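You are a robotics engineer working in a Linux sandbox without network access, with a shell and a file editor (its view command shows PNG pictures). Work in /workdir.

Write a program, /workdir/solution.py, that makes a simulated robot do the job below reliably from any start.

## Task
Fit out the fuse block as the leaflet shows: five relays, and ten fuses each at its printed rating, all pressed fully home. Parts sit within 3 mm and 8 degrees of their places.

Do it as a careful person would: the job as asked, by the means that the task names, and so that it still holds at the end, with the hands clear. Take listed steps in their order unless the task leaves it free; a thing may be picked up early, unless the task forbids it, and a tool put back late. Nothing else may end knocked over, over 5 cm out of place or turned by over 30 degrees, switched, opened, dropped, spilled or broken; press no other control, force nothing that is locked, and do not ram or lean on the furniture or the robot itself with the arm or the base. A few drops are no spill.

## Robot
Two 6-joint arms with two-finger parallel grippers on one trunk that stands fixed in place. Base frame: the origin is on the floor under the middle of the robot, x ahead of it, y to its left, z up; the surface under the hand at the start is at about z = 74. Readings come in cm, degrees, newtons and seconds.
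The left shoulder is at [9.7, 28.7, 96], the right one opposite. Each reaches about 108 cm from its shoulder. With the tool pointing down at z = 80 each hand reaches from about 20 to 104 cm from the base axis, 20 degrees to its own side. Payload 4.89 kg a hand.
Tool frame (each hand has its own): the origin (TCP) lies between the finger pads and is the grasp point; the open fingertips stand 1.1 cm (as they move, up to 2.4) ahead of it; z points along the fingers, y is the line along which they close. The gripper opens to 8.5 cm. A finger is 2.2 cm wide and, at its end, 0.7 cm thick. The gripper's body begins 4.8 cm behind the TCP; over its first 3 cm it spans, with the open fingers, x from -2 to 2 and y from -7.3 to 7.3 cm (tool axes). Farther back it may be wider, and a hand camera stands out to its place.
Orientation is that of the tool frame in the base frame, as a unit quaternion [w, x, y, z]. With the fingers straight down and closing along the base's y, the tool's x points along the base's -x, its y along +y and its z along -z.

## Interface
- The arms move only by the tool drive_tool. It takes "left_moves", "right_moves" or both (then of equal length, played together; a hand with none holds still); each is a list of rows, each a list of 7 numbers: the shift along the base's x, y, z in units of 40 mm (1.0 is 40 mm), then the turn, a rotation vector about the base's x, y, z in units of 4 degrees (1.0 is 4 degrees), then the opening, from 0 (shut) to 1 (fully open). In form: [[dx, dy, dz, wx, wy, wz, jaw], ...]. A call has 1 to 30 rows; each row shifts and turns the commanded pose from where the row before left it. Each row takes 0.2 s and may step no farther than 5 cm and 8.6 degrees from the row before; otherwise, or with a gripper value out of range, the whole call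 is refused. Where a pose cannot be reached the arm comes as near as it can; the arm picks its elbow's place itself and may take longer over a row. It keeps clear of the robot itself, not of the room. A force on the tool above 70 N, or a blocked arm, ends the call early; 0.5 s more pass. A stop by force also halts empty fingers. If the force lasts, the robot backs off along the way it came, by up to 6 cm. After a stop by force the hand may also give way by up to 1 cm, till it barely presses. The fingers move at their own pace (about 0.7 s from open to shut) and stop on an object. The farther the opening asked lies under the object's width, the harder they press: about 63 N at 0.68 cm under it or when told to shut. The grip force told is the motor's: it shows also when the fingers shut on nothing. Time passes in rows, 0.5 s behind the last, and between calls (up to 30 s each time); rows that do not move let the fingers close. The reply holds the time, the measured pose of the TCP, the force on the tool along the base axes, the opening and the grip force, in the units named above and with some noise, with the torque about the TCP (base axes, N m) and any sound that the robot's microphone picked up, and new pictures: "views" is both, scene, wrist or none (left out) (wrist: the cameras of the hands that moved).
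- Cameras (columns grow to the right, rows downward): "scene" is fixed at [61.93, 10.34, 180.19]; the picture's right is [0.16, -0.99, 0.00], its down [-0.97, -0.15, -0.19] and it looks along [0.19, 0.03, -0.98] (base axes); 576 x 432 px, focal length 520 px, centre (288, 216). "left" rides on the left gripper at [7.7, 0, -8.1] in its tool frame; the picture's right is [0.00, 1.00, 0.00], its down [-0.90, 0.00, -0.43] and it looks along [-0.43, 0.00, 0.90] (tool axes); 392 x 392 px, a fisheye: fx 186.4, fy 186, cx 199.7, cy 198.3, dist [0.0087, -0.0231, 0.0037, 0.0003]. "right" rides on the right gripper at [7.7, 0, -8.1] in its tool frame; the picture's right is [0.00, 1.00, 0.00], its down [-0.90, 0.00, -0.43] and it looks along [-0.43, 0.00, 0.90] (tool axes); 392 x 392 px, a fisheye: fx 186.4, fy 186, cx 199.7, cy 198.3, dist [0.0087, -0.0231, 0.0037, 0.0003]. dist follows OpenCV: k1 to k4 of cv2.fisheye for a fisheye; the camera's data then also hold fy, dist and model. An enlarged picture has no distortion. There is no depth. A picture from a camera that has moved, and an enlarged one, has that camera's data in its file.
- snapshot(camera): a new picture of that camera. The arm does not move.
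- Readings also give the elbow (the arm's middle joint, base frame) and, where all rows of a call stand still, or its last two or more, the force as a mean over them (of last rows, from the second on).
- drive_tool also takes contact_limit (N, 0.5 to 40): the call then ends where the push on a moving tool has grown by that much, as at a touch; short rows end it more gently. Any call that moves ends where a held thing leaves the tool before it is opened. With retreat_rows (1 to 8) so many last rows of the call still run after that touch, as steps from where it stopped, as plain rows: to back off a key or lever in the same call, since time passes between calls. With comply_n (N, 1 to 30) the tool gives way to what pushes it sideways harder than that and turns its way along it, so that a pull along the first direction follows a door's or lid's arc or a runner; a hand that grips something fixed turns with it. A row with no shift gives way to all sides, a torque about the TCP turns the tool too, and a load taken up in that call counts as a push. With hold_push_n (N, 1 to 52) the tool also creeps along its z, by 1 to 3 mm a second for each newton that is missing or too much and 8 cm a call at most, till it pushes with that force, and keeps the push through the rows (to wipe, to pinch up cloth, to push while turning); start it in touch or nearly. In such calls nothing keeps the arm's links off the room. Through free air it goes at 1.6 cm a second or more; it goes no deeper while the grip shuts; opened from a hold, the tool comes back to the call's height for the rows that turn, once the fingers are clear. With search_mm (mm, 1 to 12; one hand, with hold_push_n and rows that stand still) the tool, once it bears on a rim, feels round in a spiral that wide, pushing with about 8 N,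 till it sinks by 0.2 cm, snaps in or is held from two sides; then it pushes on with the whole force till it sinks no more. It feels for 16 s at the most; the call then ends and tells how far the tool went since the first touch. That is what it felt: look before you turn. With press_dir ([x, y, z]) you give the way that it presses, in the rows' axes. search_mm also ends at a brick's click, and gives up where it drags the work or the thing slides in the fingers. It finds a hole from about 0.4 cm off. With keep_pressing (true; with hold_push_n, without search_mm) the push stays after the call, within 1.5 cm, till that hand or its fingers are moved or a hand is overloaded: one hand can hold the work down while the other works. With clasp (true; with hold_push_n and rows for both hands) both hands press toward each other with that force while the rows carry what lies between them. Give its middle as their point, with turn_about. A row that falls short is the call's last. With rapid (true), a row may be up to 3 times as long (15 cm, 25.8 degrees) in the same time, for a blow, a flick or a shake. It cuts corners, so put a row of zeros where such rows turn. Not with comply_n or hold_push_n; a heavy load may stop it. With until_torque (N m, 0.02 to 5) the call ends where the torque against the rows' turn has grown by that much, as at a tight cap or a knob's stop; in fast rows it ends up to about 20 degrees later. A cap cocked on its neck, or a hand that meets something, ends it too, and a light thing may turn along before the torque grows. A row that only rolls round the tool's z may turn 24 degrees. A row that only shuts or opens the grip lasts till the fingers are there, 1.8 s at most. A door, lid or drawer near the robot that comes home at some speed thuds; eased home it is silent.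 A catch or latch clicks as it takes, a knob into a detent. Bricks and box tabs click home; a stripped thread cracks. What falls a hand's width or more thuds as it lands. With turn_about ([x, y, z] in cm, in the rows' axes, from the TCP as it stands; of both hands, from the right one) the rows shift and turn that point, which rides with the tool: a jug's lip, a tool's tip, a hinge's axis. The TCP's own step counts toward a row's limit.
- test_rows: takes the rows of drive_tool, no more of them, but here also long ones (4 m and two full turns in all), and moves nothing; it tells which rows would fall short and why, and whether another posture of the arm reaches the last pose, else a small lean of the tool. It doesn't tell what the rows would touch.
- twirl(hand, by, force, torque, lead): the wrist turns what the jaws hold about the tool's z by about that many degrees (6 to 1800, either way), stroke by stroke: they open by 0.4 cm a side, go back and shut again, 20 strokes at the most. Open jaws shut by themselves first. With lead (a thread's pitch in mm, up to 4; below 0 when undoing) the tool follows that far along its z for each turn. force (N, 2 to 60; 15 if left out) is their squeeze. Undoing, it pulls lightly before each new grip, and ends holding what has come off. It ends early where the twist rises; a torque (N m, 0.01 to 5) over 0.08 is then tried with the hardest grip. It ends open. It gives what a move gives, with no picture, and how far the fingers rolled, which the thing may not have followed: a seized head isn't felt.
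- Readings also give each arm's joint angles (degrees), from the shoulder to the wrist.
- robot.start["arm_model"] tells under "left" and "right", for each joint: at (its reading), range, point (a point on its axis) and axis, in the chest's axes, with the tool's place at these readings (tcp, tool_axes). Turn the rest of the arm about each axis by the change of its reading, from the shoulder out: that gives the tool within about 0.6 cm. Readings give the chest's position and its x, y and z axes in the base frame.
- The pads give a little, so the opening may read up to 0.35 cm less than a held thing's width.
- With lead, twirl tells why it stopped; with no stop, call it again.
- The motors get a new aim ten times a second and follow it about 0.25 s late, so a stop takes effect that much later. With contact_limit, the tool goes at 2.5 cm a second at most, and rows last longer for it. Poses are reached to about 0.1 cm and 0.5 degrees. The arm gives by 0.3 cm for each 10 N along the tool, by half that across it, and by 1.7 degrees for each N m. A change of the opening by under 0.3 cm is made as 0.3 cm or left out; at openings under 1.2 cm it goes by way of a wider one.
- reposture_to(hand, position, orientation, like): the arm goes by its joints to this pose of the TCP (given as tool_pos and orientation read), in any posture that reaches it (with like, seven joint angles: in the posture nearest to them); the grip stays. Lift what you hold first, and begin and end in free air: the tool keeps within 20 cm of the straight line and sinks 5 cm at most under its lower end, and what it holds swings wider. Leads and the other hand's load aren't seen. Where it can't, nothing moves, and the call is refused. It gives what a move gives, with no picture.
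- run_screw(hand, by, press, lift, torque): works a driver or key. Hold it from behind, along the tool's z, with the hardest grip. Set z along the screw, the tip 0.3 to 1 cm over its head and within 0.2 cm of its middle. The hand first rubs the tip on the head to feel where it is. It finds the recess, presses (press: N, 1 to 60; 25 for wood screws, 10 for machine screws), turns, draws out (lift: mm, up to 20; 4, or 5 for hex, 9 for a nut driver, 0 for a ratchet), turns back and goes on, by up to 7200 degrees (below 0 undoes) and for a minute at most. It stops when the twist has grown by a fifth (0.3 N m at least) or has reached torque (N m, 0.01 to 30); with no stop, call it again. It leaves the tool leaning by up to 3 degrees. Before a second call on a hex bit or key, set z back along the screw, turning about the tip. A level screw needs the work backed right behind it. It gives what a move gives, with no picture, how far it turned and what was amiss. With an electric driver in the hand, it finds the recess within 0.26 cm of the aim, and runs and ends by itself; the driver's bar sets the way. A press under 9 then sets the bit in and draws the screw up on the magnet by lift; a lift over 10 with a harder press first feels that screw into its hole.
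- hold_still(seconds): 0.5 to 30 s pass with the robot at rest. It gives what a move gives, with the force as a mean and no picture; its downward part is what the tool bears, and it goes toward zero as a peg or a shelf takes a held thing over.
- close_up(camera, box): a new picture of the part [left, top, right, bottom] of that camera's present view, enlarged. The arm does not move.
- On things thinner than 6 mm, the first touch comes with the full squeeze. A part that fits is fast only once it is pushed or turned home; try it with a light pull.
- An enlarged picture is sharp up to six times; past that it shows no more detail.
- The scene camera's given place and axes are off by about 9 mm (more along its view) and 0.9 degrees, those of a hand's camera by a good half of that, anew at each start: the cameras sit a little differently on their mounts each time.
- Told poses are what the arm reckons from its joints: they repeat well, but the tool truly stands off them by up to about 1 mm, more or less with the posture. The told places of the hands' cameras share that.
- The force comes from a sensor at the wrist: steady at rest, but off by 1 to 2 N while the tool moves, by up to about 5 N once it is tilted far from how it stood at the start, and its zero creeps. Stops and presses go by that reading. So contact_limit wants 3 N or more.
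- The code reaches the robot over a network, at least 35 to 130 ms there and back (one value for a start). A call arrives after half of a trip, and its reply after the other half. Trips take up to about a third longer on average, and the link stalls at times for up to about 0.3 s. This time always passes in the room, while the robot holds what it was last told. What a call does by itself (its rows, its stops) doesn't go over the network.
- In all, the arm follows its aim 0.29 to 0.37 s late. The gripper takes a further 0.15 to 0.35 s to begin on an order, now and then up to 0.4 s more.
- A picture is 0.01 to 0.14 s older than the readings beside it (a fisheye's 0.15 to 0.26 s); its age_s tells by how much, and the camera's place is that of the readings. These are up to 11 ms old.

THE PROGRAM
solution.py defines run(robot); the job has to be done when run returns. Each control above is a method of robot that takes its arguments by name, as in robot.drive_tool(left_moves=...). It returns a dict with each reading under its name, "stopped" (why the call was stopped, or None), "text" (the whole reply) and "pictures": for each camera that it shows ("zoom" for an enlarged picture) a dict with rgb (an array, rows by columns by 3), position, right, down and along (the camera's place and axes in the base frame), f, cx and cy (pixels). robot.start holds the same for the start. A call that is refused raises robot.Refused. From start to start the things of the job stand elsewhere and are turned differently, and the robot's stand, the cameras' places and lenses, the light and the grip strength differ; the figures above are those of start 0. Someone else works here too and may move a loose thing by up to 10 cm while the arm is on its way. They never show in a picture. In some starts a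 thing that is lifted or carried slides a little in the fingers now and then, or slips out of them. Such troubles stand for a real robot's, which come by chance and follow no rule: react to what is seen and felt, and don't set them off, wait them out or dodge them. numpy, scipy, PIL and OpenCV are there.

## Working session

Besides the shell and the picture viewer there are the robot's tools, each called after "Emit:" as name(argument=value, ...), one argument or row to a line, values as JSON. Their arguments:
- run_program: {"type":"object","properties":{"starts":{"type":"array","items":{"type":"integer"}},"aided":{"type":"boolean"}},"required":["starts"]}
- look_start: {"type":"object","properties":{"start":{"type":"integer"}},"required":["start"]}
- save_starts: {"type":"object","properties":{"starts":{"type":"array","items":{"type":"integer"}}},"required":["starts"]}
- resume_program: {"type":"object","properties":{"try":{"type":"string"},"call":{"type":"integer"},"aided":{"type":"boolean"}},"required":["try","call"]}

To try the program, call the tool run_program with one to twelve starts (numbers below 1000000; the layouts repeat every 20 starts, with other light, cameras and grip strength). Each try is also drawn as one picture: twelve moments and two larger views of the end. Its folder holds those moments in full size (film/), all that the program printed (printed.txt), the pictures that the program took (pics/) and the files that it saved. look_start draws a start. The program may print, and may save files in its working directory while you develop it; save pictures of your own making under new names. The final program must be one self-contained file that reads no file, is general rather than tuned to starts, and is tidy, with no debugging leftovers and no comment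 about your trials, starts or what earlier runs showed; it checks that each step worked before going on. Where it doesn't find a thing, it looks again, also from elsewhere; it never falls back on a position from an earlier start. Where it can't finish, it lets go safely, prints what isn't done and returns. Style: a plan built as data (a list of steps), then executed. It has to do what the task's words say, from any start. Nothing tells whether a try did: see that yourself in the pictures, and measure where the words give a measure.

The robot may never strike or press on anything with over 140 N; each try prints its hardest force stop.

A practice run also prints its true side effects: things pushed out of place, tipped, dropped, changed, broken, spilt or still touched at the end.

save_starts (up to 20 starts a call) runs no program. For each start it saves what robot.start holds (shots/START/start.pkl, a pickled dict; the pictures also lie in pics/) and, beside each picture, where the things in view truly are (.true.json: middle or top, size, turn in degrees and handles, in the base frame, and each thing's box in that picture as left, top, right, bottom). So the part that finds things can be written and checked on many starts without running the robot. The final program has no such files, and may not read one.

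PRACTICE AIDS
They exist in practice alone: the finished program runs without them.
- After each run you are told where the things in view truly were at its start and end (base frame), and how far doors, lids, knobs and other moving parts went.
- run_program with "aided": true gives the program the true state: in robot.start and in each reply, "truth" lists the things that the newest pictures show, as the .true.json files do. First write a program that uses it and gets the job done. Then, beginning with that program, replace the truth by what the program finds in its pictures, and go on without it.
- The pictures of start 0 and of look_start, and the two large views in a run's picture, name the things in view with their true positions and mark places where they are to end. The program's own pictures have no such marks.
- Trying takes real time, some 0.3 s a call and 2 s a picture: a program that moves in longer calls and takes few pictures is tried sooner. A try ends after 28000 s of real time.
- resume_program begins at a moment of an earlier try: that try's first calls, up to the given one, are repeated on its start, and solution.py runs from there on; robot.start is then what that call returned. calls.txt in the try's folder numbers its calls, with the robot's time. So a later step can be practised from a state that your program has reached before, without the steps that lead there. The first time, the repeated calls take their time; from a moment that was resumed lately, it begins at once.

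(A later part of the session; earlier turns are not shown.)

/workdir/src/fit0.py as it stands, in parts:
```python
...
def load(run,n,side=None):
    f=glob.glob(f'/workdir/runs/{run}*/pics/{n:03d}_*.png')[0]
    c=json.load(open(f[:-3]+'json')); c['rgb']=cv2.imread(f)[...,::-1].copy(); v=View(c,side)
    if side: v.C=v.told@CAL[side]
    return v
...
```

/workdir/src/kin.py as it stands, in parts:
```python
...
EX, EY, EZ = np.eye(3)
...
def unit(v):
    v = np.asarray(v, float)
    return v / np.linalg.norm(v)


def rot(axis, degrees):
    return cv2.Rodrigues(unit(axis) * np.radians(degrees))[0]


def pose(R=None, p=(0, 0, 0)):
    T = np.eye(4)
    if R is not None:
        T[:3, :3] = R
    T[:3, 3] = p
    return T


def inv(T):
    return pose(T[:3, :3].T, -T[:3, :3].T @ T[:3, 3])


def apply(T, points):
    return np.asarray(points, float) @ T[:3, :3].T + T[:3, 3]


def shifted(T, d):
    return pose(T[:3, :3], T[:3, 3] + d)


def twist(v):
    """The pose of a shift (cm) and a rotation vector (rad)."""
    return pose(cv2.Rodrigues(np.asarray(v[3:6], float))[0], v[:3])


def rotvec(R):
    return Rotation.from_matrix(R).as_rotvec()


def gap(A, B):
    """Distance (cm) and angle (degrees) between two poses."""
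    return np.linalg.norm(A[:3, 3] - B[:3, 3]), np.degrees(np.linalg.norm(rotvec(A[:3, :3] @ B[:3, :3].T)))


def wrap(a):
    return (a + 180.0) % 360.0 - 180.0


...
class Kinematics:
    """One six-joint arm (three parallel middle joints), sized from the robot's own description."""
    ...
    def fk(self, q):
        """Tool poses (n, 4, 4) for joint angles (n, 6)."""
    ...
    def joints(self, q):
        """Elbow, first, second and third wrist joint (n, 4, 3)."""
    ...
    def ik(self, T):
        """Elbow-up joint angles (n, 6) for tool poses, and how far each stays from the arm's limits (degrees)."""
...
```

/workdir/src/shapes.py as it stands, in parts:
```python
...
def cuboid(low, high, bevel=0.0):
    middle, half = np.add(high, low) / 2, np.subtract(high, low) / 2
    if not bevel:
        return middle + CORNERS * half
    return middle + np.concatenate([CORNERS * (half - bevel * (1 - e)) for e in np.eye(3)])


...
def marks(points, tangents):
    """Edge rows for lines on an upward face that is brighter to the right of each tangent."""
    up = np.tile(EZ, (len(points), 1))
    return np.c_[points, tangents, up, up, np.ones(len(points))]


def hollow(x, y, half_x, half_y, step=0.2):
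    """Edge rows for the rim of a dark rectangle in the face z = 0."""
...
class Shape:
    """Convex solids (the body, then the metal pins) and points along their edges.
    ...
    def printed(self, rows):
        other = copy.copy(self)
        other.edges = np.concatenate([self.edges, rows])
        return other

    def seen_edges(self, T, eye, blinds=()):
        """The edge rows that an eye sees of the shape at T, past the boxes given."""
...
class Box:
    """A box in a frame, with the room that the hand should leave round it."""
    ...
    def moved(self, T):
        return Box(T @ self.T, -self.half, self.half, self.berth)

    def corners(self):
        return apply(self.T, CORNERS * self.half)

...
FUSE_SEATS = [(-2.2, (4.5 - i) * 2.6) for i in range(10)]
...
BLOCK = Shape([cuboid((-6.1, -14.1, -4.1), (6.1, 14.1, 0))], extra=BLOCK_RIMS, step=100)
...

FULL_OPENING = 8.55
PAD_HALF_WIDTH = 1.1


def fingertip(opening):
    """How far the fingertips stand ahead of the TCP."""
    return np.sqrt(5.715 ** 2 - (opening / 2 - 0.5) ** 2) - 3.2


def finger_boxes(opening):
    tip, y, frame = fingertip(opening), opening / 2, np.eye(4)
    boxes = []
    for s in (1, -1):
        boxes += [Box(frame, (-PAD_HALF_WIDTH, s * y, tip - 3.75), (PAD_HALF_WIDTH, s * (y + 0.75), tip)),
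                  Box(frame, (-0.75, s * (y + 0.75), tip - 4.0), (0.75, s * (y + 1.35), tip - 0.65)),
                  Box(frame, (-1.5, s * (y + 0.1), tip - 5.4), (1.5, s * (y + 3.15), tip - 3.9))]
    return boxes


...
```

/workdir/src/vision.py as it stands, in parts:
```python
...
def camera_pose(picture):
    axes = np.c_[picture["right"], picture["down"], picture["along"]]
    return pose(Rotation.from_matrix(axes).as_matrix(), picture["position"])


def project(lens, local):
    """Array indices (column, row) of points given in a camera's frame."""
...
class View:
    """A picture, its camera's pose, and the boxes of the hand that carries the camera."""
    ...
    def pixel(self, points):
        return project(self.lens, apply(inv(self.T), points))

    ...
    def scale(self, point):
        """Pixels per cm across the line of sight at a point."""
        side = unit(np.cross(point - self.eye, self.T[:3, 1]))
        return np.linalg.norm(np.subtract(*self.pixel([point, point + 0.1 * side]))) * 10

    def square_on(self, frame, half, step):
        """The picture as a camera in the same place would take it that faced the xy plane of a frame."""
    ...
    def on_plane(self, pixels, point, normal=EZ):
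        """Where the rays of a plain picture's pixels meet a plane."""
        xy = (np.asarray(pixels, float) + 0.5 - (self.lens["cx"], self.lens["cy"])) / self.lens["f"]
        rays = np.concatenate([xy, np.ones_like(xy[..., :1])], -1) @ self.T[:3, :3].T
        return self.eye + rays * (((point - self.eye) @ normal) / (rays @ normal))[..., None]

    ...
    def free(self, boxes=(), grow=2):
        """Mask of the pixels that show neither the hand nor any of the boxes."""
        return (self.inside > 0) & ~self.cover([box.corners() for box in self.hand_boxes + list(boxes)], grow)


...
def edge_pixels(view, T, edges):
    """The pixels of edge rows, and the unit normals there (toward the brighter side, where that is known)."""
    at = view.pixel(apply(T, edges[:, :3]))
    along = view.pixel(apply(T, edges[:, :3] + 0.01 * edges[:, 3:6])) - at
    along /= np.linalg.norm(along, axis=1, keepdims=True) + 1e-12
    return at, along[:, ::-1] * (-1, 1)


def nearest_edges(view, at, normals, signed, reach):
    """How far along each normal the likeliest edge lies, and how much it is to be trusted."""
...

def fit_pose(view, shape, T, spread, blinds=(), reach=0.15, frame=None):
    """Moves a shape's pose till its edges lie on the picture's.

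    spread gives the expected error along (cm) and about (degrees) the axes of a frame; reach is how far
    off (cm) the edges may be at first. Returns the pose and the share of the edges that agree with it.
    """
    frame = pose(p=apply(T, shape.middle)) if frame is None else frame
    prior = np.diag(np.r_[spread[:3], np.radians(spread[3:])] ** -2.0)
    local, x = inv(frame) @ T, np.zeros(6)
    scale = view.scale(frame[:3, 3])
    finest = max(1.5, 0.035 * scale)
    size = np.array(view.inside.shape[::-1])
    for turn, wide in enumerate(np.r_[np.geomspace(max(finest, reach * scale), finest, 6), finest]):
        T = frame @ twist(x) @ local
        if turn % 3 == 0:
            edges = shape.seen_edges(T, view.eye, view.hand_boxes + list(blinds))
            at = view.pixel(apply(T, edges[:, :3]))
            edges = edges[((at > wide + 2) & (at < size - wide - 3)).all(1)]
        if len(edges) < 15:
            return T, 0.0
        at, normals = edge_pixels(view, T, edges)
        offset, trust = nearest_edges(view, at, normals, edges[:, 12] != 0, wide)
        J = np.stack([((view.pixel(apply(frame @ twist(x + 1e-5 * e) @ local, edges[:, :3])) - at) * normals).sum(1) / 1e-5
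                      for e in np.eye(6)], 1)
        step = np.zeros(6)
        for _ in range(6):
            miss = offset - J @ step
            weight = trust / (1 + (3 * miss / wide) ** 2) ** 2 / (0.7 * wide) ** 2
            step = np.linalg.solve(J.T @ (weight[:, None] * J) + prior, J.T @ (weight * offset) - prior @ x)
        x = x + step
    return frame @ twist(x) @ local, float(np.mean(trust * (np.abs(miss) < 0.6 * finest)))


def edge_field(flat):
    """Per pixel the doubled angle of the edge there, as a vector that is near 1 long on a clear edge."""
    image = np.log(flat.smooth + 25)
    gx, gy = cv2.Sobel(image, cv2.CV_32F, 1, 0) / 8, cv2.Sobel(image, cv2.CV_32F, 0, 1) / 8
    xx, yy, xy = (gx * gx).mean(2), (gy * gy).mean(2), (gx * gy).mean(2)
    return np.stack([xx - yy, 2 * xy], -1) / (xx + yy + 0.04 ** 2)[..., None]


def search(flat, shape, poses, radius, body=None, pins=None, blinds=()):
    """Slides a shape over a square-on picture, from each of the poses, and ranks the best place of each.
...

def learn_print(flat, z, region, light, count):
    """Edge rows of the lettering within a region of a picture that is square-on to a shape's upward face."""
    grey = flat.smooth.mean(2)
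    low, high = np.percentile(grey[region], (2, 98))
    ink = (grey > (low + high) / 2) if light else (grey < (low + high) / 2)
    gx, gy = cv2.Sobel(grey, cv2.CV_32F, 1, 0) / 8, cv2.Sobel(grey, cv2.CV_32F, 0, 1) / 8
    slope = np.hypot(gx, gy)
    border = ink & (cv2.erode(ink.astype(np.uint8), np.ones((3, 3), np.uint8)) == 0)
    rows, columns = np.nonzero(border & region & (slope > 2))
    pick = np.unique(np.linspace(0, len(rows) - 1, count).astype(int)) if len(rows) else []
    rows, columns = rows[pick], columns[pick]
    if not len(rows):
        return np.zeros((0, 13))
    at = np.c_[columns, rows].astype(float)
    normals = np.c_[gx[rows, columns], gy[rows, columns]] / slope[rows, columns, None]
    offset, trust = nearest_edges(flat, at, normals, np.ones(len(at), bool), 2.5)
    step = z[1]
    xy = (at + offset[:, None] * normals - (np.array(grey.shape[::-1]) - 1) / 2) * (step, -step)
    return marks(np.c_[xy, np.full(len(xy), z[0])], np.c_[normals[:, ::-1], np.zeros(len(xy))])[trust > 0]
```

View /workdir/v/a.png

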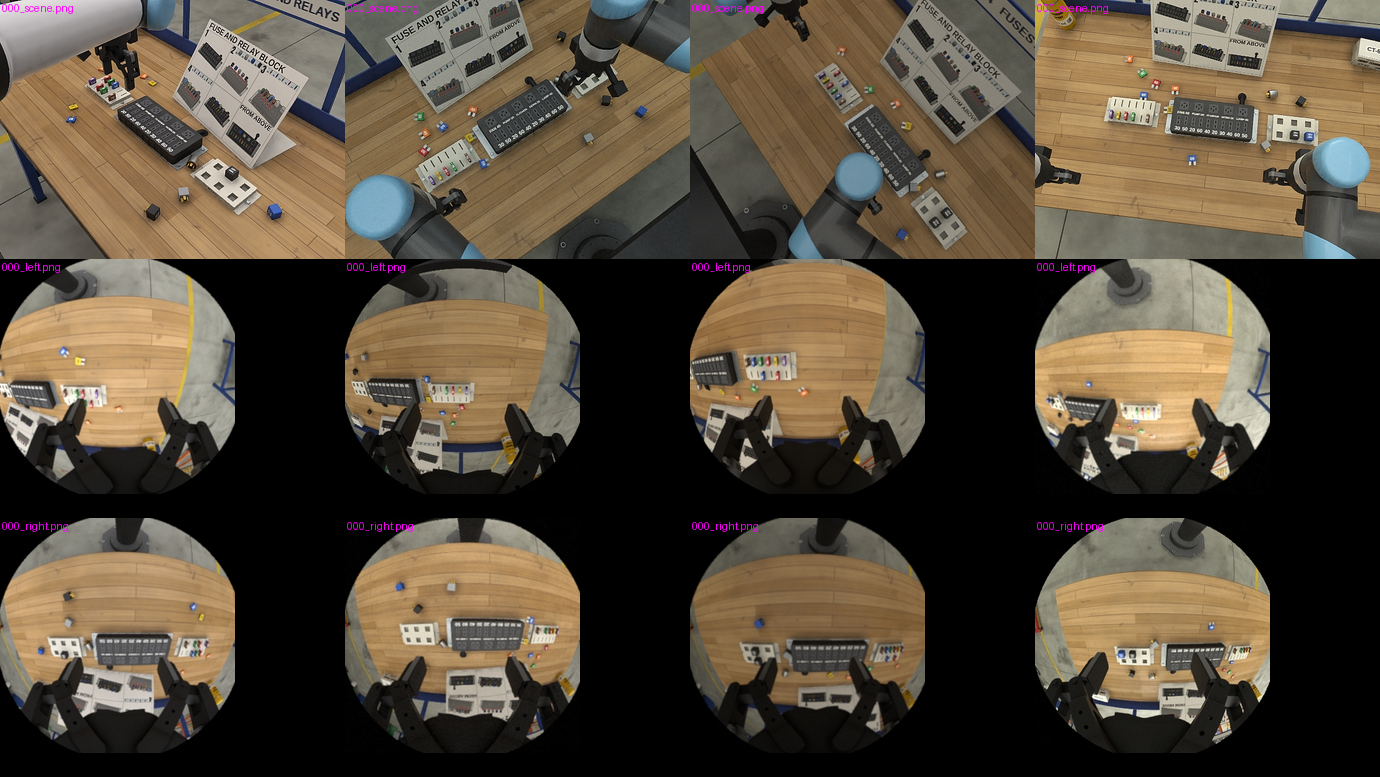

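```bash
cd /workdir && python - <<'E'
import re
s=open('src/shapes.py').read()
i=s.index('def finger_boxes')
s=s[:i]+'''def gripper_boxes(opening, width=None):
    """The hand's boxes; with a width, the fingers fill all that they sweep between it and the opening."""
    width = opening if width is None else width
    tip, inner, outer, tool = fingertip(width), width / 2, opening / 2, np.eye(4)
    boxes = [Box(tool, (-2.0, -outer - 4.2, -4.8), (2.0, outer + 4.2, tip - 5.4), 0.2),
             Box(tool, (-2.0, -7.3, -10.2), (2.0, 7.3, -4.8), 0.3),
             Box(tool, (-5.6, -2.0, -12.2), (-3.2, 2.0, -8.3), 0.5),
             Box(pose(rot(EY, -25), (8.0, 0, -10.1)), (-1.5, -1.4, -1.3), (1.5, 1.4, 1.3), 0.4),
             Box(pose(rot(EY, -25), (5.2, 0, -11.7)), (-1.8, -0.7, -0.5), (1.8, 0.7, 0.5), 0.4)]
    for s in (1, -1):
        boxes += [Box(tool, (-PAD_HALF_WIDTH, s * inner, tip - PAD_LENGTH), (PAD_HALF_WIDTH, s * (outer + 0.75), tip)),
                  Box(tool, (-0.75, s * (inner + 0.75), tip - 4.0), (0.75, s * (outer + 1.35), tip - 0.65)),
                  Box(tool, (-1.5, s * (inner + 0.1), tip - 5.4), (1.5, s * (outer + 3.15), tip - 3.9), 0.1)]
    return boxes


def blind_boxes(opening):
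    """The boxes of the hand that stand in its own camera's picture."""
    boxes = gripper_boxes(opening)
    return boxes[:2] + boxes[5:]
'''
s=s.replace("PAD_HALF_WIDTH = 1.1\n","PAD_HALF_WIDTH, PAD_LENGTH = 1.1, 3.75\n").replace("FULL_OPENING = 8.55","FULL_OPENING = 8.5")
open('src/shapes.py','w').write(s)
E
cat > src/hand.py <<'E'
from vision import *  # build: drop

# ---------------------------------------------------------------- the hands


class Trouble(Exception):
    """A step didn't work out; the caller looks again and tries anew."""


class Hand:
    """An arm with its gripper and camera. Rows add up from the commanded pose, so that pose is kept as aim."""

    def __init__(self, robot, side):
        self.robot, self.side = robot, side
        self.arm = Kinematics(robot.start, side)
        self.read(robot.start)
        self.aim, self.opening = self.measured, FULL_OPENING
        self.lens = robot.start["pictures"][side]
        self.told_mount = inv(self.measured) @ camera_pose(self.lens)
        self.correction = np.eye(4)
        self.load = []

    def read(self, reply):
        w, x, y, z = reply[self.side + "_orientation"]
        self.measured = pose(Rotation.from_quat([x, y, z, w]).as_matrix(), reply[self.side + "_tool_pos"])
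        self.joints = np.array(reply[self.side + "_joint angles"])[self.arm.used]
        self.force = np.array(reply[self.side + "_force"])
        self.width = reply[self.side + "_width"]
        self.stopped = reply.get("stopped")
        self.heard = str(reply.get("heard") or "")

    @property
    def mount(self):
        return self.told_mount @ self.correction

    def boxes(self):
        return gripper_boxes(self.opening, min(self.width, self.opening)) + self.load if not self.load else gripper_boxes(self.width) + self.load

    def drive(self, poses, **options):
        """Leads the tool through the poses, one row each. Tells whether it got to the end."""
        heard = ""
        for first in range(0, len(poses), 30):
            rows = []
            for T in poses[first:first + 30]:
                turn = np.degrees(rotvec(T[:3, :3] @ self.aim[:3, :3].T))
                rows.append([*map(float, np.r_[T[:3, 3] - self.aim[:3, 3], turn] / 4), self.opening / FULL_OPENING])
                self.aim = T
            self.read(self.robot.drive_tool(**{self.side + "_moves": rows}, **options))
            self.heard = heard = heard + self.heard
            off, angle = gap(self.measured, self.aim)
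            if self.stopped or "hold_push_n" in options or off > 1.5 or angle > 4:
                self.aim = self.measured
                return not self.stopped and "hold_push_n" in options
        return True

    def line(self, T, step=2.5, still=0, **options):
        return self.drive(between(self.aim, T, step) + [T] * still, **options)

    def settle(self, T):
        """In free air: brings the tool to rest at T, taking out what the aim has drifted by."""
        for _ in range(3):
            off, angle = gap(self.measured, T)
            if off < 0.045 and angle < 0.35:
                self.aim = blend(self.aim, self.measured, 0.4)
                return
            self.aim = blend(self.aim, self.measured, 0.8)
            self.line(T, still=1)

    def grip(self, opening):
        self.opening = float(np.clip(opening, 0, FULL_OPENING))
        self.drive([self.aim])

    def view(self, picture, inside=None):
        boxes = [box.moved(self.measured) for box in blind_boxes(self.width)]
        return View(picture, camera_pose(picture) @ self.correction, boxes, inside)

    def overview(self):
        picture = self.robot.snapshot(camera=self.side)["pictures"][self.side]
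        inside = np.zeros(picture["rgb"].shape[:2], np.uint8)
        cv2.circle(inside, (int(picture["cx"]), int(picture["cy"])), int(0.97 * picture["f"]), 1, -1)
        return self.view(picture, inside)

    def close_up(self, point, half):
        """An enlarged picture of what lies within half (cm) of a point."""
        local = apply(inv(self.measured @ self.mount), point)
        size = self.lens["rgb"].shape[0]
        side = int(np.clip(2 * self.lens["f"] * np.arctan2(half, np.linalg.norm(local)), size / 6, size / 1.6))
        left, top = np.clip(project(self.lens, local) - side / 2, 0, size - side).astype(int).tolist()
        return self.view(self.robot.close_up(camera=self.side, box=[left, top, left + side, top + side])["pictures"]["zoom"])
E
cat >> src/kin.py <<'E'
E
python - <<'E'
s=open('/workdir/src/kin.py').read()
s=s.replace('''def wrap(a):
    return (a + 180.0) % 360.0 - 180.0
''','''def blend(A, B, share):
    turn = cv2.Rodrigues(share * rotvec(B[:3, :3] @ A[:3, :3].T))[0]
    return pose(turn @ A[:3, :3], A[:3, 3] + share * (B[:3, 3] - A[:3, 3]))


def between(A, B, step):
    """Poses on the straight way from A to B, without A."""
    off, angle = gap(A, B)
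    n = int(max(1, np.ceil(off / step), np.ceil(angle / 6)))
    return [blend(A, B, (i + 1) / n) for i in range(n)]
''')
open('/workdir/src/kin.py','w').write(s)
E
cat > src/reach.py <<'E'
from hand import *  # build: drop

# ---------------------------------------------------------------- keeping clear

AMPLE = 1.5


def stacked(boxes):
    return (np.array([box.T for box in boxes]), np.array([box.half for box in boxes]), np.array([box.berth for box in boxes]))


def separation(A, a, B, b):
    """For pairs of boxes (poses and half sizes) the widest gap along any of their separating axes."""
    R = np.einsum("nki,nkj->nij", A[:, :3, :3], B[:, :3, :3])
    t = np.einsum("nki,nk->ni", A[:, :3, :3], B[:, :3, 3] - A[:, :3, 3])
    sides = R.transpose(0, 2, 1)
    crossed = np.cross(np.eye(3)[None, :, None], sides[:, None]).reshape(-1, 9, 3)
    axes = np.concatenate([np.broadcast_to(np.eye(3), R.shape), sides, crossed], 1)
    length = np.linalg.norm(axes, axis=2)
    gaps = np.abs(axes @ t[..., None]) - np.abs(axes) @ a[..., None] - np.abs(axes @ R) @ b[..., None]
    return np.where(length > 0.02, gaps[..., 0] / np.maximum(length, 0.02), -np.inf).max(1)


class Clutter:
    """The bench top and the boxes that stand on it."""

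    def __init__(self, bench, boxes):
        self.bench = bench
        self.T, self.half, self.berth = stacked(boxes)

    def distance(self, points):
        """From each point to each box, less the box's berth."""
        R = self.T[:, :3, :3]
        local = (points.reshape(-1, 3) @ R.transpose(1, 0, 2).reshape(3, -1)).reshape(-1, len(R), 3)
        out = np.abs(local - np.einsum("bi,bij->bj", self.T[:, :3, 3], R)) - self.half
        apart = np.linalg.norm(np.maximum(out, 0), axis=-1) + np.minimum(out.max(-1), 0) - self.berth
        return apart.reshape(*points.shape[:-1], len(R))

    def room(self, frames, boxes):
        """For each frame that carries the boxes: their room to the clutter (AMPLE at most), and to the bench."""
        T, half, berth = stacked(boxes)
        T = frames[:, None] @ T
        low = (T[..., 2, 3] - (np.abs(T[..., 2, :3]) * half).sum(-1) - berth).min(1) - self.bench
        n, i, j = np.nonzero(self.distance(T[..., :3, 3]) - (np.linalg.norm(half, axis=1) + berth)[:, None] < AMPLE)
        room = np.full(len(frames), AMPLE)
        np.minimum.at(room, n, separation(T[n, i], half[i], self.T[j], self.half[j]) - berth[i] - self.berth[j])
        return room, low

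    def arm_room(self, arm, tools, q):
        """The room (cm) that the forearm and the wrist keep to the clutter, the bench and the trunk."""
        elbow, first, second, third = arm.joints(q).transpose(1, 0, 2)
        balls = [(first, 6.7), (second, 6.7), (third, 6.7), (0.8 * first + 0.2 * elbow, 6.0), (0.6 * first + 0.4 * elbow, 6.0)]
        balls += [(tools[:, :3, 3] + z * tools[:, :3, 2], radius) for z, radius in ((-11.5, 4.4), (-14.5, 4.6), (-18.0, 4.6))]
        middles, radii = np.stack([ball[0] for ball in balls], 1), np.array([ball[1] for ball in balls])
        room = np.minimum(self.distance(middles).min(2), middles[..., 2] - self.bench) - radii
        return np.minimum(room.min(1), (middles[..., 0] - radii).min(1) - TRUNK_FRONT)

    def admits(self, arm, tools, boxes):
        """Joint angles for the tool poses, and the room and height of the hand; the room is -1 where the arm can't."""
        tools = np.asarray(tools)
        q, spare = arm.ik(tools)
        room, low = np.full(len(tools), -1.0), np.full(len(tools), -1.0)
        fine = np.nonzero((spare > 3) & (q[:, 2] > 14) & (q[:, 2] < 146))[0]
        if len(fine):
            fine = fine[self.arm_room(arm, tools[fine], q[fine]) > 0.5]
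        if len(fine):
            room[fine], low[fine] = self.room(tools[fine], boxes)
        return q, room, low


TRUNK_FRONT = 14.0


def joint_path(arm, q0, q1):
    """Tool poses from one posture to another, gently sped up and slowed down, without the first."""
    share = np.linspace(0, 1, 41)
    tools = arm.fk(q0 + share[:, None] * (q1 - q0))
    steps = np.array([gap(a, b) for a, b in zip(tools[1:], tools[:-1])])
    length = np.r_[0, np.cumsum(np.maximum(steps[:, 0] / 3.8, steps[:, 1] / 7.2) + 1e-6)]
    speeds = np.ones(int(length[-1]) + 2)
    speeds[[0, -1]] = 0.5
    return list(arm.fk(q0 + np.interp(np.cumsum(speeds) / speeds.sum() * length[-1], length, share)[:, None] * (q1 - q0)))


def way_up(arm, T, level):
    """Poses from T straight up to a level; high up they draw in toward the arm's base, where reach is short."""
    rise = level - T[2, 3]
    if rise < 0.2:
        return [T]
    top = shifted(T, rise * EZ)
    if rise > 4 and arm.ik(top)[0][0, 2] < 25:
        clear = shifted(T, 4 * EZ)
        inward = unit((arm.base - T[:3, 3]) * (1, 1, 0))
        return [T] + between(T, clear, 2) + between(clear, shifted(top, 0.6 * (rise - 4) * inward), 2.5)
    return [T] + between(T, top, 2)


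def route(arm, start, goal, clutter, boxes):
    """The lowest clear way between two tool poses: straight up, across by the joints, and straight down."""
    for height in (5, 8, 11, 14, 18, 23, 29, 35):
        rise, descent = (way_up(arm, T, clutter.bench + height) for T in (start, goal))
        q = arm.ik([rise[-1], descent[-1]])[0]
        across = [rise[-1]] + joint_path(arm, *q)[:-1] + [descent[-1]]
        path = rise + across + descent[::-1]
        _, room, low = clutter.admits(arm, path, boxes)
        upright = np.array([any(np.allclose(T[:2, 3], end[:2, 3], atol=0.01) for end in (start, goal)) for T in path])
        upright[len(rise):len(rise) + len(across)] = False
        if np.all(np.where(upright, arm.ik(path)[1] > 0, (room > 0.9) & (low > 0.9))):
            return path[1:] if len(rise) > 1 else path[2:]
    return None


def viewpoints(hand, point, distance, orientations, sights):
    """Tool poses from which the camera sees a point at a distance, along each sight (a direction in the tool's frame)."""
    return np.array([pose(R, point - R @ (distance * sight + hand.mount[:3, 3])) for R, sight in zip(orientations, sights)])
E
```

```text
(no output)
```

```bash
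cd /workdir && sed -n 1,200p src/fit0.py | grep -n "def " ; python - <<'E'
import pickle
st,log=pickle.load(open('runs/003_start0/log.pkl','rb'))
print([(i,n,kw.get('camera'),r['pictures']['zoom']['f']) for i,(n,kw,r) in enumerate(log) if n=='close_up'])
E
cat > src/show.py <<'E'
"""development drawing helpers"""
from reach import *
from PIL import Image
import pickle,json,time,glob,os
np.set_printoptions(precision=3,suppress=True,linewidth=200)
def canvas(view,s=2,gamma=1.0):
    im=np.clip(255*(view.rgb/255)**gamma,0,255).astype(np.uint8)
    return cv2.resize(im,None,fx=s,fy=s,interpolation=cv2.INTER_CUBIC)
def dots(im,view,pts,s=2,col=(255,0,255),r=0):
    for u in view.pixel(np.asarray(pts).reshape(-1,3)):
        x,y=int(round((u[0]+.5)*s-.5)),int(round((u[1]+.5)*s-.5))
        if 0<=x<im.shape[1] and 0<=y<im.shape[0]:
            if r: cv2.circle(im,(x,y),r,col,-1)
            else: im[y,x]=col
def edges(im,view,shape,T,s=2,col=(255,0,255),blinds=(),r=0):
    dots(im,view,apply(T,shape.seen_edges(T,view.eye,view.hand_boxes+list(blinds))[:,:3]),s,col,r)
def boxes(im,view,bs,s=2,col=(0,255,255)):
    for b in bs:
        c=b.corners()
        for i in range(8):
            for j in (1,2,4):
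                if not i&j: dots(im,view,np.linspace(c[i],c[i|j],int(20+np.linalg.norm(c[i]-c[i|j])*6)),s,col)
def label(im,t,y=14):
    cv2.putText(im,t,(3,y),0,.45,(0,0,0),3); cv2.putText(im,t,(3,y),0,.45,(255,255,0),1); return im
def save(ims,name='a',cols=3):
    w=max(i.shape[1] for i in ims);h=max(i.shape[0] for i in ims); cols=min(cols,len(ims))
    M=np.zeros((h*((len(ims)+cols-1)//cols),w*cols,3),np.uint8)
    for k,i in enumerate(ims): M[k//cols*h:k//cols*h+i.shape[0],k%cols*w:k%cols*w+i.shape[1]]=i if i.ndim==3 else i[...,None]
    Image.fromarray(M).save(f'/workdir/v/{name}.png')
def pp(T): return str(np.r_[T[:3,3],np.degrees(rotvec(T[:3,:3]))].round(2))
E
python - <<'E'
s=open('/workdir/src/vision.py').read()
i=s.index('def learn_print')
s=s[:i]+'''def learn_print(view, T, z, half, count, margin=0.0):
    """Edge rows for the clearest printed edges on a shape's upward face, which lies at z and is 2 * half wide."""
    face = T @ pose(p=(0, 0, z))
    step = 1 / view.scale(face[:3, 3])
    flat = view.square_on(face, half, step)
    grey = flat.smooth.mean(2)
    gx, gy = cv2.Sobel(grey, cv2.CV_32F, 1, 0) / 8, cv2.Sobel(grey, cv2.CV_32F, 0, 1) / 8
    slope = np.hypot(gx, gy) * cv2.erode(flat.free(grow=4).astype(np.uint8), np.ones((7, 7), np.uint8), borderValue=0)
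    rows, columns = np.nonzero(slope > max(3.0, 0.45 * np.percentile(slope, 99.5)))
    if len(rows) < count:
        return np.zeros((0, 13))
    pick = np.linspace(0, len(rows) - 1, count).astype(int)
    rows, columns = rows[pick], columns[pick]
    at, normals = np.c_[columns, rows].astype(float), np.c_[gx[rows, columns], gy[rows, columns]] / slope[rows, columns, None]
    offset, trust = nearest_edges(flat, at, normals, np.ones(count, bool), 2.5)
    points = apply(inv(T), flat.on_plane(at + offset[:, None] * normals, face[:3, 3], face[:3, 2]))
    return marks(points, np.c_[normals[:, ::-1], np.zeros(count)])[trust > 0.5]
'''
s=s.replace(", count, margin=0.0)",", count)")
open('/workdir/src/vision.py','w').write(s)
E
cat > t.py <<'E'
import sys; sys.path.insert(0,'src')
from show import *
st,log=pickle.load(open('runs/003_start0/log.pkl','rb'))
B=pose(p=(86.45,5,78.38)); ims=[]; shape=BLOCK; first=True
for n,kw,r in log:
    if n=='drive_tool': last=r
    if n!='close_up': continue
    side=kw['camera']; c=r['pictures']['zoom']; w,x,y,z=last[side+'_orientation']; Tt=pose(Rotation.from_quat([x,y,z,w]).as_matrix(),last[side+'_tool_pos'])
    v=View(c,camera_pose(c),[b.moved(Tt) for b in blind_boxes(8.5)]); t=time.time()
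    flat=v.square_on(B,(8,16),.07)
    sc,T=search(flat,shape,[B@pose(rot(EZ,a)) for a in (-1.2,0,1.2)],1.3)[0]; t1=time.time()-t
    T,s1=fit_pose(v,shape,T,(.5,.5,.8,1.5,1.5,1.5),reach=.25,frame=pose(p=T[:3,3]))
    T,s2=fit_pose(v,shape,T,(.5,.5,.8,1.5,1.5,1.5),reach=.1,frame=pose(p=T[:3,3]))
    print(side,round(sc,2),round(s1,2),round(s2,2),pp(inv(B)@T),round(t1,2),round(time.time()-t,2))
    if first and len(sys.argv)>1: shape=BLOCK.printed(learn_print(v,T,0,(5.8,13.8),500)); first=False
    im=canvas(v,2,.6); edges(im,v,shape,T); boxes(im,v,v.hand_boxes); ims.append(im)
save(ims[:1]+ims[3:4],'a',2)
E
python t.py 1
```

```text
4:    def __init__(s,c,side=None):
8:    def px(s,P,C=None):
10:    def at(s,u): 
13:    def ortho(s,z,x0,x1,y0,y1,res,T=np.eye(4)):
17:def rect(cx,cy,z,hx,hy,n=(3,2),inset=.75):
24:def search(v,u,reach,sign):
37:def fit(views,U,x0,sigma,reaches,sign=None,vis=None):
51:def zooms(run):
54:def draw(v,u,scale=2,col=(255,0,255),im=None):
59:def save(ims,name,cols=3):
66:def load(run,n,side=None):
73:def boxv(c,h,b=0):
77:def bladev(c,hw,ht,L,ch,along=0):
80:def cylv(r,z0,z1,n=24):
83:def topo(V,step=.2):
93:def hidden(P,O,planes,shrink=.012):
97:def measure(views,shape,g0,T0,sg=.05,reaches=(14,10,8,6,4,3,2,2,2),name='a',free=.03,sp=[.3,.3,.3,.1,.1,.1]):
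99:    def pts(g):
105:    def rel(x,i): return twist(x[ng+6+3*i:ng+9+3*i].tolist()+[0,0,0])@inv(T0@twist(x[ng:ng+6]))@views[i].C
106:    def U(x): P=pts(x[:ng]); return [v.px(P,rel(x,i)) for i,v in enumerate(views)]
107:    def vis(x):
[(15, 'close_up', 'right', 435.9), (17, 'close_up', 'right', 435.9), (19, 'close_up', 'right', 492.4), (21, 'close_up', 'right', 488.3), (23, 'close_up', 'right', 493.6), (25, 'close_up', 'right', 489.1), (27, 'close_up', 'right', 492.4), (29, 'close_up', 'right', 492.4), (31, 'close_up', 'right', 491.5), (33, 'close_up', 'right', 492.4), (35, 'close_up', 'right', 751.8), (38, 'close_up', 'left', 488.3), (40, 'close_up', 'left', 437.2), (42, 'close_up', 'left', 435.9), (44, 'close_up', 'left', 489.1), (46, 'close_up', 'left', 491.5), (48, 'close_up', 'left', 488.3), (50, 'close_up', 'left', 492.4), (52, 'close_up', 'left', 492.0), (54, 'close_up', 'left', 492.4), (56, 'close_up', 'left', 487.9), (58, 'close_up', 'left', 488.3), (60, 'close_up', 'left', 751.8)]
right 0.28 0.97 0.97 [-0.04 -0.1   0.61  0.11 -0.09  0.03] 0.06 0.08
right 0.19 0.65 0.65 [ 0.16 -0.2   0.05  0.65 -1.27  0.27] 0.05 0.07
right 0.38 0.98 0.98 [ 0.14 -0.07  0.58  0.24  0.12  0.04] 0.05 0.08
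right 0.37 0.74 0.75 [-0.19  0.02  0.51 -0.12  0.05 -0.  ] 0.05 0.08
right 0.37 0.93 0.93 [0.03 0.05 0.63 0.39 0.22 0.06] 0.05 0.08
right 0.39 0.74 0.74 [-0.24  0.14  0.48 -0.23  0.29 -0.03] 0.05 0.08
right 0.34 0.98 0.98 [-0.08 -0.34  0.41  0.1  -0.09 -0.15] 0.05 0.08
right 0.29 0.73 0.73 [-0.12  0.08  0.34 -0.05 -0.56 -0.05] 0.05 0.08
right 0.26 0.73 0.73 [-0.3  -0.07  0.35 -0.1  -0.02 -0.1 ] 0.05 0.08
right 0.4 0.91 0.91 [-0.08  0.17  0.57  0.14  0.32  0.01] 0.05 0.08
right 0.44 0.95 0.95 [-0.04 -0.1   0.46 -0.36 -0.2  -0.15] 0.05 0.08
left 0.46 0.87 0.87 [-0.5  -0.73  0.2  -0.19  0.36 -0.5 ] 0.05 0.08
left 0.23 0.6 0.59 [-0.42 -0.91 -0.06  0.21 -1.13 -0.38] 0.05 0.07
left 0.61 0.96 0.96 [-0.56 -0.73  0.09  0.18  0.68 -0.38] 0.06 0.09
left 0.5 0.75 0.75 [-0.94 -0.12  0.15  0.62 -0.74 -0.2 ] 0.05 0.08
left 0.36 0.97 0.97 [ 0.13 -0.84  0.3  -0.2   0.53 -0.5 ] 0.05 0.08
left 0.48 0.73 0.72 [-0.77  0.71 -0.    0.02  0.24 -0.17] 0.05 0.08
left 0.34 0.98 0.98 [ 0.58 -0.3   0.39 -0.26  0.52 -0.36] 0.05 0.08
left 0.37 0.67 0.67 [-0.55 -0.6   0.29 -0.    0.09 -0.67] 0.05 0.08
left 0.27 0.94 0.94 [-0.47 -0.8  -0.28  0.27  0.54 -0.21] 0.05 0.08
left 0.3 0.72 0.71 [-0.61 -0.75 -0.15  0.24  0.57 -0.39] 0.06 0.09
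left 0.55 0.7 0.7 [-0.19  0.86  0.16  0.46 -1.13 -0.11] 0.05 0.08
left 0.48 0.89 0.89 [-0.61 -0.78  0.15 -0.27  0.43 -0.59] 0.06 0.08
```

View /workdir/v/a.png

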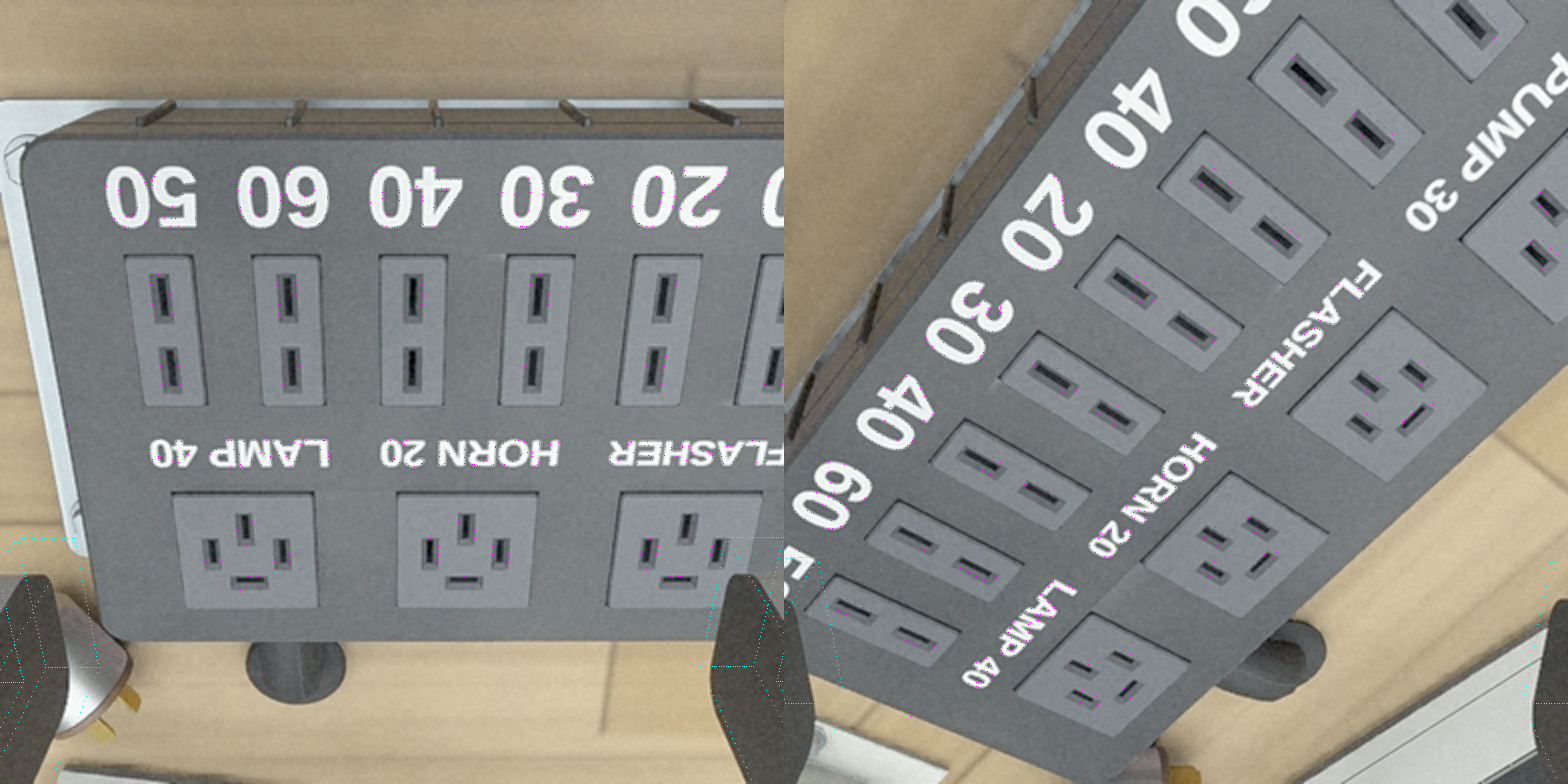

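```bash
cd /workdir && cat > t.py <<'E'
import sys; sys.path.insert(0,'src')
from show import *
st,log=pickle.load(open('runs/003_start0/log.pkl','rb'))
B=pose(p=(86.45,5,78.38)); V=[]
for n,kw,r in log:
    if n=='drive_tool': last=r
    if n!='close_up': continue
    side=kw['camera']; c=r['pictures']['zoom']; w,x,y,z=last[side+'_orientation']; Tt=pose(Rotation.from_quat([x,y,z,w]).as_matrix(),last[side+'_tool_pos'])
    v=View(c,camera_pose(c),[b.moved(Tt) for b in blind_boxes(8.5)])
    flat=v.square_on(B,(8,16),.07)
    sc,T=search(flat,BLOCK,[B@pose(rot(EZ,a)) for a in (-1.2,0,1.2)],1.3)[0]
    T,s1=fit_pose(v,BLOCK,T,(.5,.5,.8,1.5,1.5,1.5),reach=.25,frame=pose(p=T[:3,3]))
    T,s2=fit_pose(v,BLOCK,T,(.5,.5,.8,1.5,1.5,1.5),reach=.1,frame=pose(p=T[:3,3]))
    V.append((v,T)); print(round(sc,2),round(s2,2),end=' | ')
print()
for i0 in (0,2,13):
  for z in (0,.03,.06,.09,.12,.15,.2):
    v,T=V[i0]; rows=learn_print(v,T,z,(5.8,13.8),500); sh=BLOCK.printed(rows); out=[]
    for v,T in V:
        T2,s=fit_pose(v,sh,T,(.5,.5,.8,1.5,1.5,1.5),reach=.1,frame=pose(p=T[:3,3])); out.append((s,np.linalg.norm((T2-T)[:3,3])))
    print(i0,z,np.mean(out,0),np.min(out,0)[0])
E
python t.py
```

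```text
0.28 0.97 | 0.32 0.56 | 0.4 0.97 | 0.38 0.97 | 0.38 0.98 | 0.38 0.98 | 0.38 0.98 | 0.31 0.97 | 0.24 0.63 | 0.42 0.98 | 0.5 0.98 | 0.54 0.6 | 0.45 0.67 | 0.49 0.89 | 0.63 0.97 | 0.52 0.62 | 0.61 0.57 | 0.49 0.99 | 0.4 0.94 | 0.32 0.94 | 0.37 0.51 | 0.65 0.97 | 0.54 0.59 | 
0 0 [0.798 0.103] 0.38362419605255127
0 0.03 [0.77  0.113] 0.3940050005912781
0 0.06 [0.702 0.074] 0.34812313318252563
0 0.09 [0.653 0.057] 0.31858304142951965
0 0.12 [0.626 0.053] 0.31457263231277466
0 0.15 [0.606 0.038] 0.36983221769332886
0 0.2 [0.573 0.03 ] 0.31632480025291443
2 0 [0.732 0.104] 0.36407625675201416
2 0.03 [0.678 0.074] 0.3230643570423126
2 0.06 [0.631 0.051] 0.2919265925884247
2 0.09 [0.603 0.044] 0.29816538095474243
2 0.12 [0.571 0.036] 0.3142378032207489
2 0.15 [0.554 0.035] 0.3031870424747467
2 0.2 [0.533 0.033] 0.3224894404411316
13 0 [0.8   0.132] 0.4201343357563019
13 0.03 [0.719 0.103] 0.3052149713039398
13 0.06 [0.662 0.089] 0.3745933175086975
13 0.09 [0.597 0.045] 0.3065110146999359
13 0.12 [0.586 0.043] 0.3165886104106903
13 0.15 [0.57  0.028] 0.3234206438064575
13 0.2 [0.543 0.02 ] 0.2958041727542877
```

```bash
cd /workdir && python - <<'E'
s=open('/workdir/src/vision.py').read()
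i=s.index('def fit_pose'); j=s.index('def edge_field')
s=s[:i]+'''def fit_pose(view, shape, T, spread, blinds=(), reach=0.15, frame=None):
    """Moves a shape's pose till its edges lie on the picture's.

    spread gives the expected error along (cm) and about (degrees) the axes of a frame; reach is how far
    off (cm) the edges may be at first. Returns the pose and the share of the edges that agree with it.
    """
    frame = pose(p=apply(T, shape.middle)) if frame is None else frame
    spread = np.r_[spread[:3], np.radians(spread[3:])]
    prior, local = np.diag(spread ** -2.0), inv(frame) @ T
    scale = view.scale(frame[:3, 3])
    finest = max(1.5, 0.035 * scale)
    widest = max(finest, reach * scale)
    size = np.array(view.inside.shape[::-1])

    def placed(x):
        return frame @ twist(x) @ local

    def visible(x):
        edges = shape.seen_edges(placed(x), view.eye, view.hand_boxes + list(blinds))
        at = view.pixel(apply(placed(x), edges[:, :3]))
        return edges[((at > widest + 2) & (at < size - widest - 3)).all(1)]

    def descend(x, edges, widths):
        for wide in widths:
            at, normals = edge_pixels(view, placed(x), edges)
            offset, trust = nearest_edges(view, at, normals, edges[:, 12] != 0, wide)
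            J = np.stack([((view.pixel(apply(placed(x + 1e-5 * e), edges[:, :3])) - at) * normals).sum(1) / 1e-5
                          for e in np.eye(6)], 1)
            step = np.zeros(6)
            for _ in range(6):
                miss = offset - J @ step
                weight = trust / (1 + (3 * miss / wide) ** 2) ** 2 / (0.7 * wide) ** 2
                step = np.linalg.solve(J.T @ (weight[:, None] * J) + prior, J.T @ (weight * offset) - prior @ x)
            x = x + step
        return float(np.mean(trust * (np.abs(miss) < 0.6 * finest))), x

    edges = visible(np.zeros(6))
    if len(edges) < 15:
        return T, 0.0
    starts = [np.zeros(6)] + [s * reach * np.eye(6)[k] for k in range(3) if spread[k] >= reach for s in (0.7, -0.7)]
    tries = [descend(x, edges, np.geomspace(widest, finest, 6)) for x in starts]
    _, x = max(tries, key=lambda result: result[0] - 0.004 * result[1] @ prior @ result[1])
    edges = visible(x)
    if len(edges) < 15:
        return T, 0.0
    score, x = descend(x, edges, (1.5 * finest, finest, finest))
    return placed(x), score


'''+s[j:]
open('/workdir/src/vision.py','w').write(s)
E
cat > t.py <<'E'
import sys; sys.path.insert(0,'src')
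from show import *
st,log=pickle.load(open('runs/003_start0/log.pkl','rb'))
B=pose(p=(86.45,5,78.38)); V=[]; SP=(.5,.5,.8,1.5,1.5,1.5)
for n,kw,r in log:
    if n=='drive_tool': last=r
    if n!='close_up': continue
    side=kw['camera']; c=r['pictures']['zoom']; w,x,y,z=last[side+'_orientation']; Tt=pose(Rotation.from_quat([x,y,z,w]).as_matrix(),last[side+'_tool_pos'])
    v=View(c,camera_pose(c),[b.moved(Tt) for b in blind_boxes(8.5)])
    flat=v.square_on(B,(8,16),.07)
    sc,T0=search(flat,BLOCK,[B@pose(rot(EZ,a)) for a in (-1.2,0,1.2)],1.3)[0]
    T,s1=fit_pose(v,BLOCK,T0,SP,reach=.2,frame=pose(p=T0[:3,3]))
    T,s2=fit_pose(v,BLOCK,T,SP,reach=.15,frame=pose(p=T[:3,3]))
    V.append((v,T,T0)); print(round(s1,2),round(s2,2),end=' | ')
print()
for i0 in (0,2,14):
  for z in (-.09,-.06,-.03,0,.03):
    v,T,_=V[i0]; rows=learn_print(v,T,z,(5.8,13.8),500); sh=BLOCK.printed(rows); out=[]
    for v,T,T0 in V:
        T2,s=fit_pose(v,sh,T0,SP,reach=.3,frame=pose(p=T[:3,3])); out.append((s,np.linalg.norm((T2-T)[:3,3])))
    print(i0,z,np.mean(out,0),np.min(out,0)[0],np.median(out,0)[1])
for z in (-.08,-.12,-.16,-.2,-.25):
  for d in (.1,.12,.14):
    rows=[hollow(x + dx, y, 0.538-d, 0.197-d) for x, y in FUSE_SEATS for dx in (0.81, -0.81)]
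    rows=np.concatenate(rows); rows[:,2]=z; o=[]
    for v,T,_ in V:
        at,nm=edge_pixels(v,T,rows); ok=((at>10)&(at<380)).all(1); off,tr=nearest_edges(v,at[ok],nm[ok],np.ones(ok.sum(),bool),2.5); o.append(np.mean(tr*(abs(off)<.6)))
    print(z,d,np.mean(o).round(2),end=' | ')
  print()
E
python t.py
```

```text
0.96 0.96 | 0.93 0.93 | 0.78 0.97 | 0.97 0.97 | 0.98 0.98 | 0.98 0.98 | 0.98 0.98 | 0.97 0.97 | 0.62 0.92 | 0.98 0.98 | 0.98 0.98 | 0.89 0.89 | 0.87 0.88 | 0.9 0.9 | 0.97 0.97 | 0.95 0.95 | 0.97 0.97 | 0.99 0.98 | 0.94 0.94 | 0.94 0.94 | 0.78 0.8 | 0.97 0.97 | 0.94 0.95 | 
0 -0.09 [0.932 0.016] 0.6349349021911621 0.002109497856097814
0 -0.06 [0.932 0.016] 0.6349349021911621 0.002109497856097814
0 -0.03 [0.932 0.016] 0.6349349021911621 0.002109497856097814
0 0 [0.851 0.059] 0.6901172399520874 0.05645001545358442
0 0.03 [0.821 0.081] 0.635441780090332 0.07188562706797386
2 -0.09 [0.932 0.016] 0.6349349021911621 0.002109497856097814
2 -0.06 [0.932 0.016] 0.6349349021911621 0.002109497856097814
2 -0.03 [0.932 0.016] 0.6349349021911621 0.002109497856097814
2 0 [0.817 0.077] 0.6811306476593018 0.08789308150329464
2 0.03 [0.838 0.099] 0.7081608176231384 0.11340938305729889
14 -0.09 [0.932 0.016] 0.6349349021911621 0.002109497856097814
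14 -0.06 [0.932 0.016] 0.6349349021911621 0.002109497856097814
14 -0.03 [0.932 0.016] 0.6349349021911621 0.002109497856097814
14 0 [0.823 0.076] 0.6199605464935303 0.09042696750964052
14 0.03 [0.821 0.098] 0.5651587247848511 0.11776301741065218
-0.08 0.1 0.38 | -0.08 0.12 0.52 | -0.08 0.14 0.54 | 
-0.12 0.1 0.64 | -0.12 0.12 0.85 | -0.12 0.14 0.64 | 
-0.16 0.1 0.78 | -0.16 0.12 0.85 | -0.16 0.14 0.55 | 
-0.2 0.1 0.58 | -0.2 0.12 0.67 | -0.2 0.14 0.42 | 
-0.25 0.1 0.39 | -0.25 0.12 0.47 | -0.25 0.14 0.37 | 
```

```bash
cd /workdir && python - <<'E'
s=open('t.py').read()
s=s[:s.index('for i0 in')]+'''
LOW=Shape([cuboid((-6.1, -14.1, -4.1), (6.1, 14.1, -.5))], extra=BLOCK_RIMS, step=100)
for i0 in (0,2,14):
  for z in (-.2,-.16,-.12,-.09,-.06,-.03,0):
    v,T,_=V[i0]; rows=learn_print(v,T,z,(5.8,13.8),500); sh=LOW.printed(rows); out=[]
    for v,T,T0 in V:
        T2,s=fit_pose(v,sh,T0,SP,reach=.3,frame=pose(p=T[:3,3])); out.append((s,np.linalg.norm((T2-T)[:3,3])))
    print(i0,z,np.mean(out,0),np.min(out,0)[0],np.median(out,0)[1])
'''
open('t.py','w').write(s)
E
python t.py
```

```text
0.96 0.96 | 0.93 0.93 | 0.78 0.97 | 0.97 0.97 | 0.98 0.98 | 0.98 0.98 | 0.98 0.98 | 0.97 0.97 | 0.62 0.92 | 0.98 0.98 | 0.98 0.98 | 0.89 0.89 | 0.87 0.88 | 0.9 0.9 | 0.97 0.97 | 0.95 0.95 | 0.97 0.97 | 0.99 0.98 | 0.94 0.94 | 0.94 0.94 | 0.78 0.8 | 0.97 0.97 | 0.94 0.95 | 
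0 -0.2 [0.925 0.041] 0.8040115237236023 0.0376773403654431
0 -0.16 [0.968 0.02 ] 0.8855971097946167 0.021673353292294063
0 -0.12 [0.971 0.008] 0.8791666626930237 0.007874238779398177
0 -0.09 [0.965 0.017] 0.8719007968902588 0.0163243434990548
0 -0.06 [0.937 0.028] 0.8230452537536621 0.02650131068594477
0 -0.03 [0.889 0.044] 0.7583333253860474 0.044100411101264086
0 0 [0.85  0.059] 0.690721869468689 0.057245866425369746
2 -0.2 [0.842 0.06 ] 0.6573200821876526 0.06697890287706318
2 -0.16 [0.949 0.025] 0.8761592507362366 0.024754029433460834
2 -0.12 [0.971 0.011] 0.9027792811393738 0.009914291350545735
2 -0.09 [0.955 0.016] 0.8841785192489624 0.01474077840050138
2 -0.06 [0.91  0.034] 0.7912254333496094 0.03344119835177103
2 -0.03 [0.834 0.056] 0.7038167715072632 0.06242870405146216
2 0 [0.816 0.077] 0.6809037327766418 0.08741937411512188
14 -0.2 [0.854 0.053] 0.6686180830001831 0.058900809253617896
14 -0.16 [0.957 0.025] 0.8764087557792664 0.02488669403175293
14 -0.12 [0.976 0.008] 0.9224984049797058 0.006792947559756581
14 -0.09 [0.964 0.018] 0.9175909161567688 0.015611530424046722
14 -0.06 [0.919 0.036] 0.8088235259056091 0.029127504791569284
14 -0.03 [0.845 0.053] 0.6614699363708496 0.05577458291714686
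14 0 [0.821 0.076] 0.6166374683380127 0.09056803218187032
```

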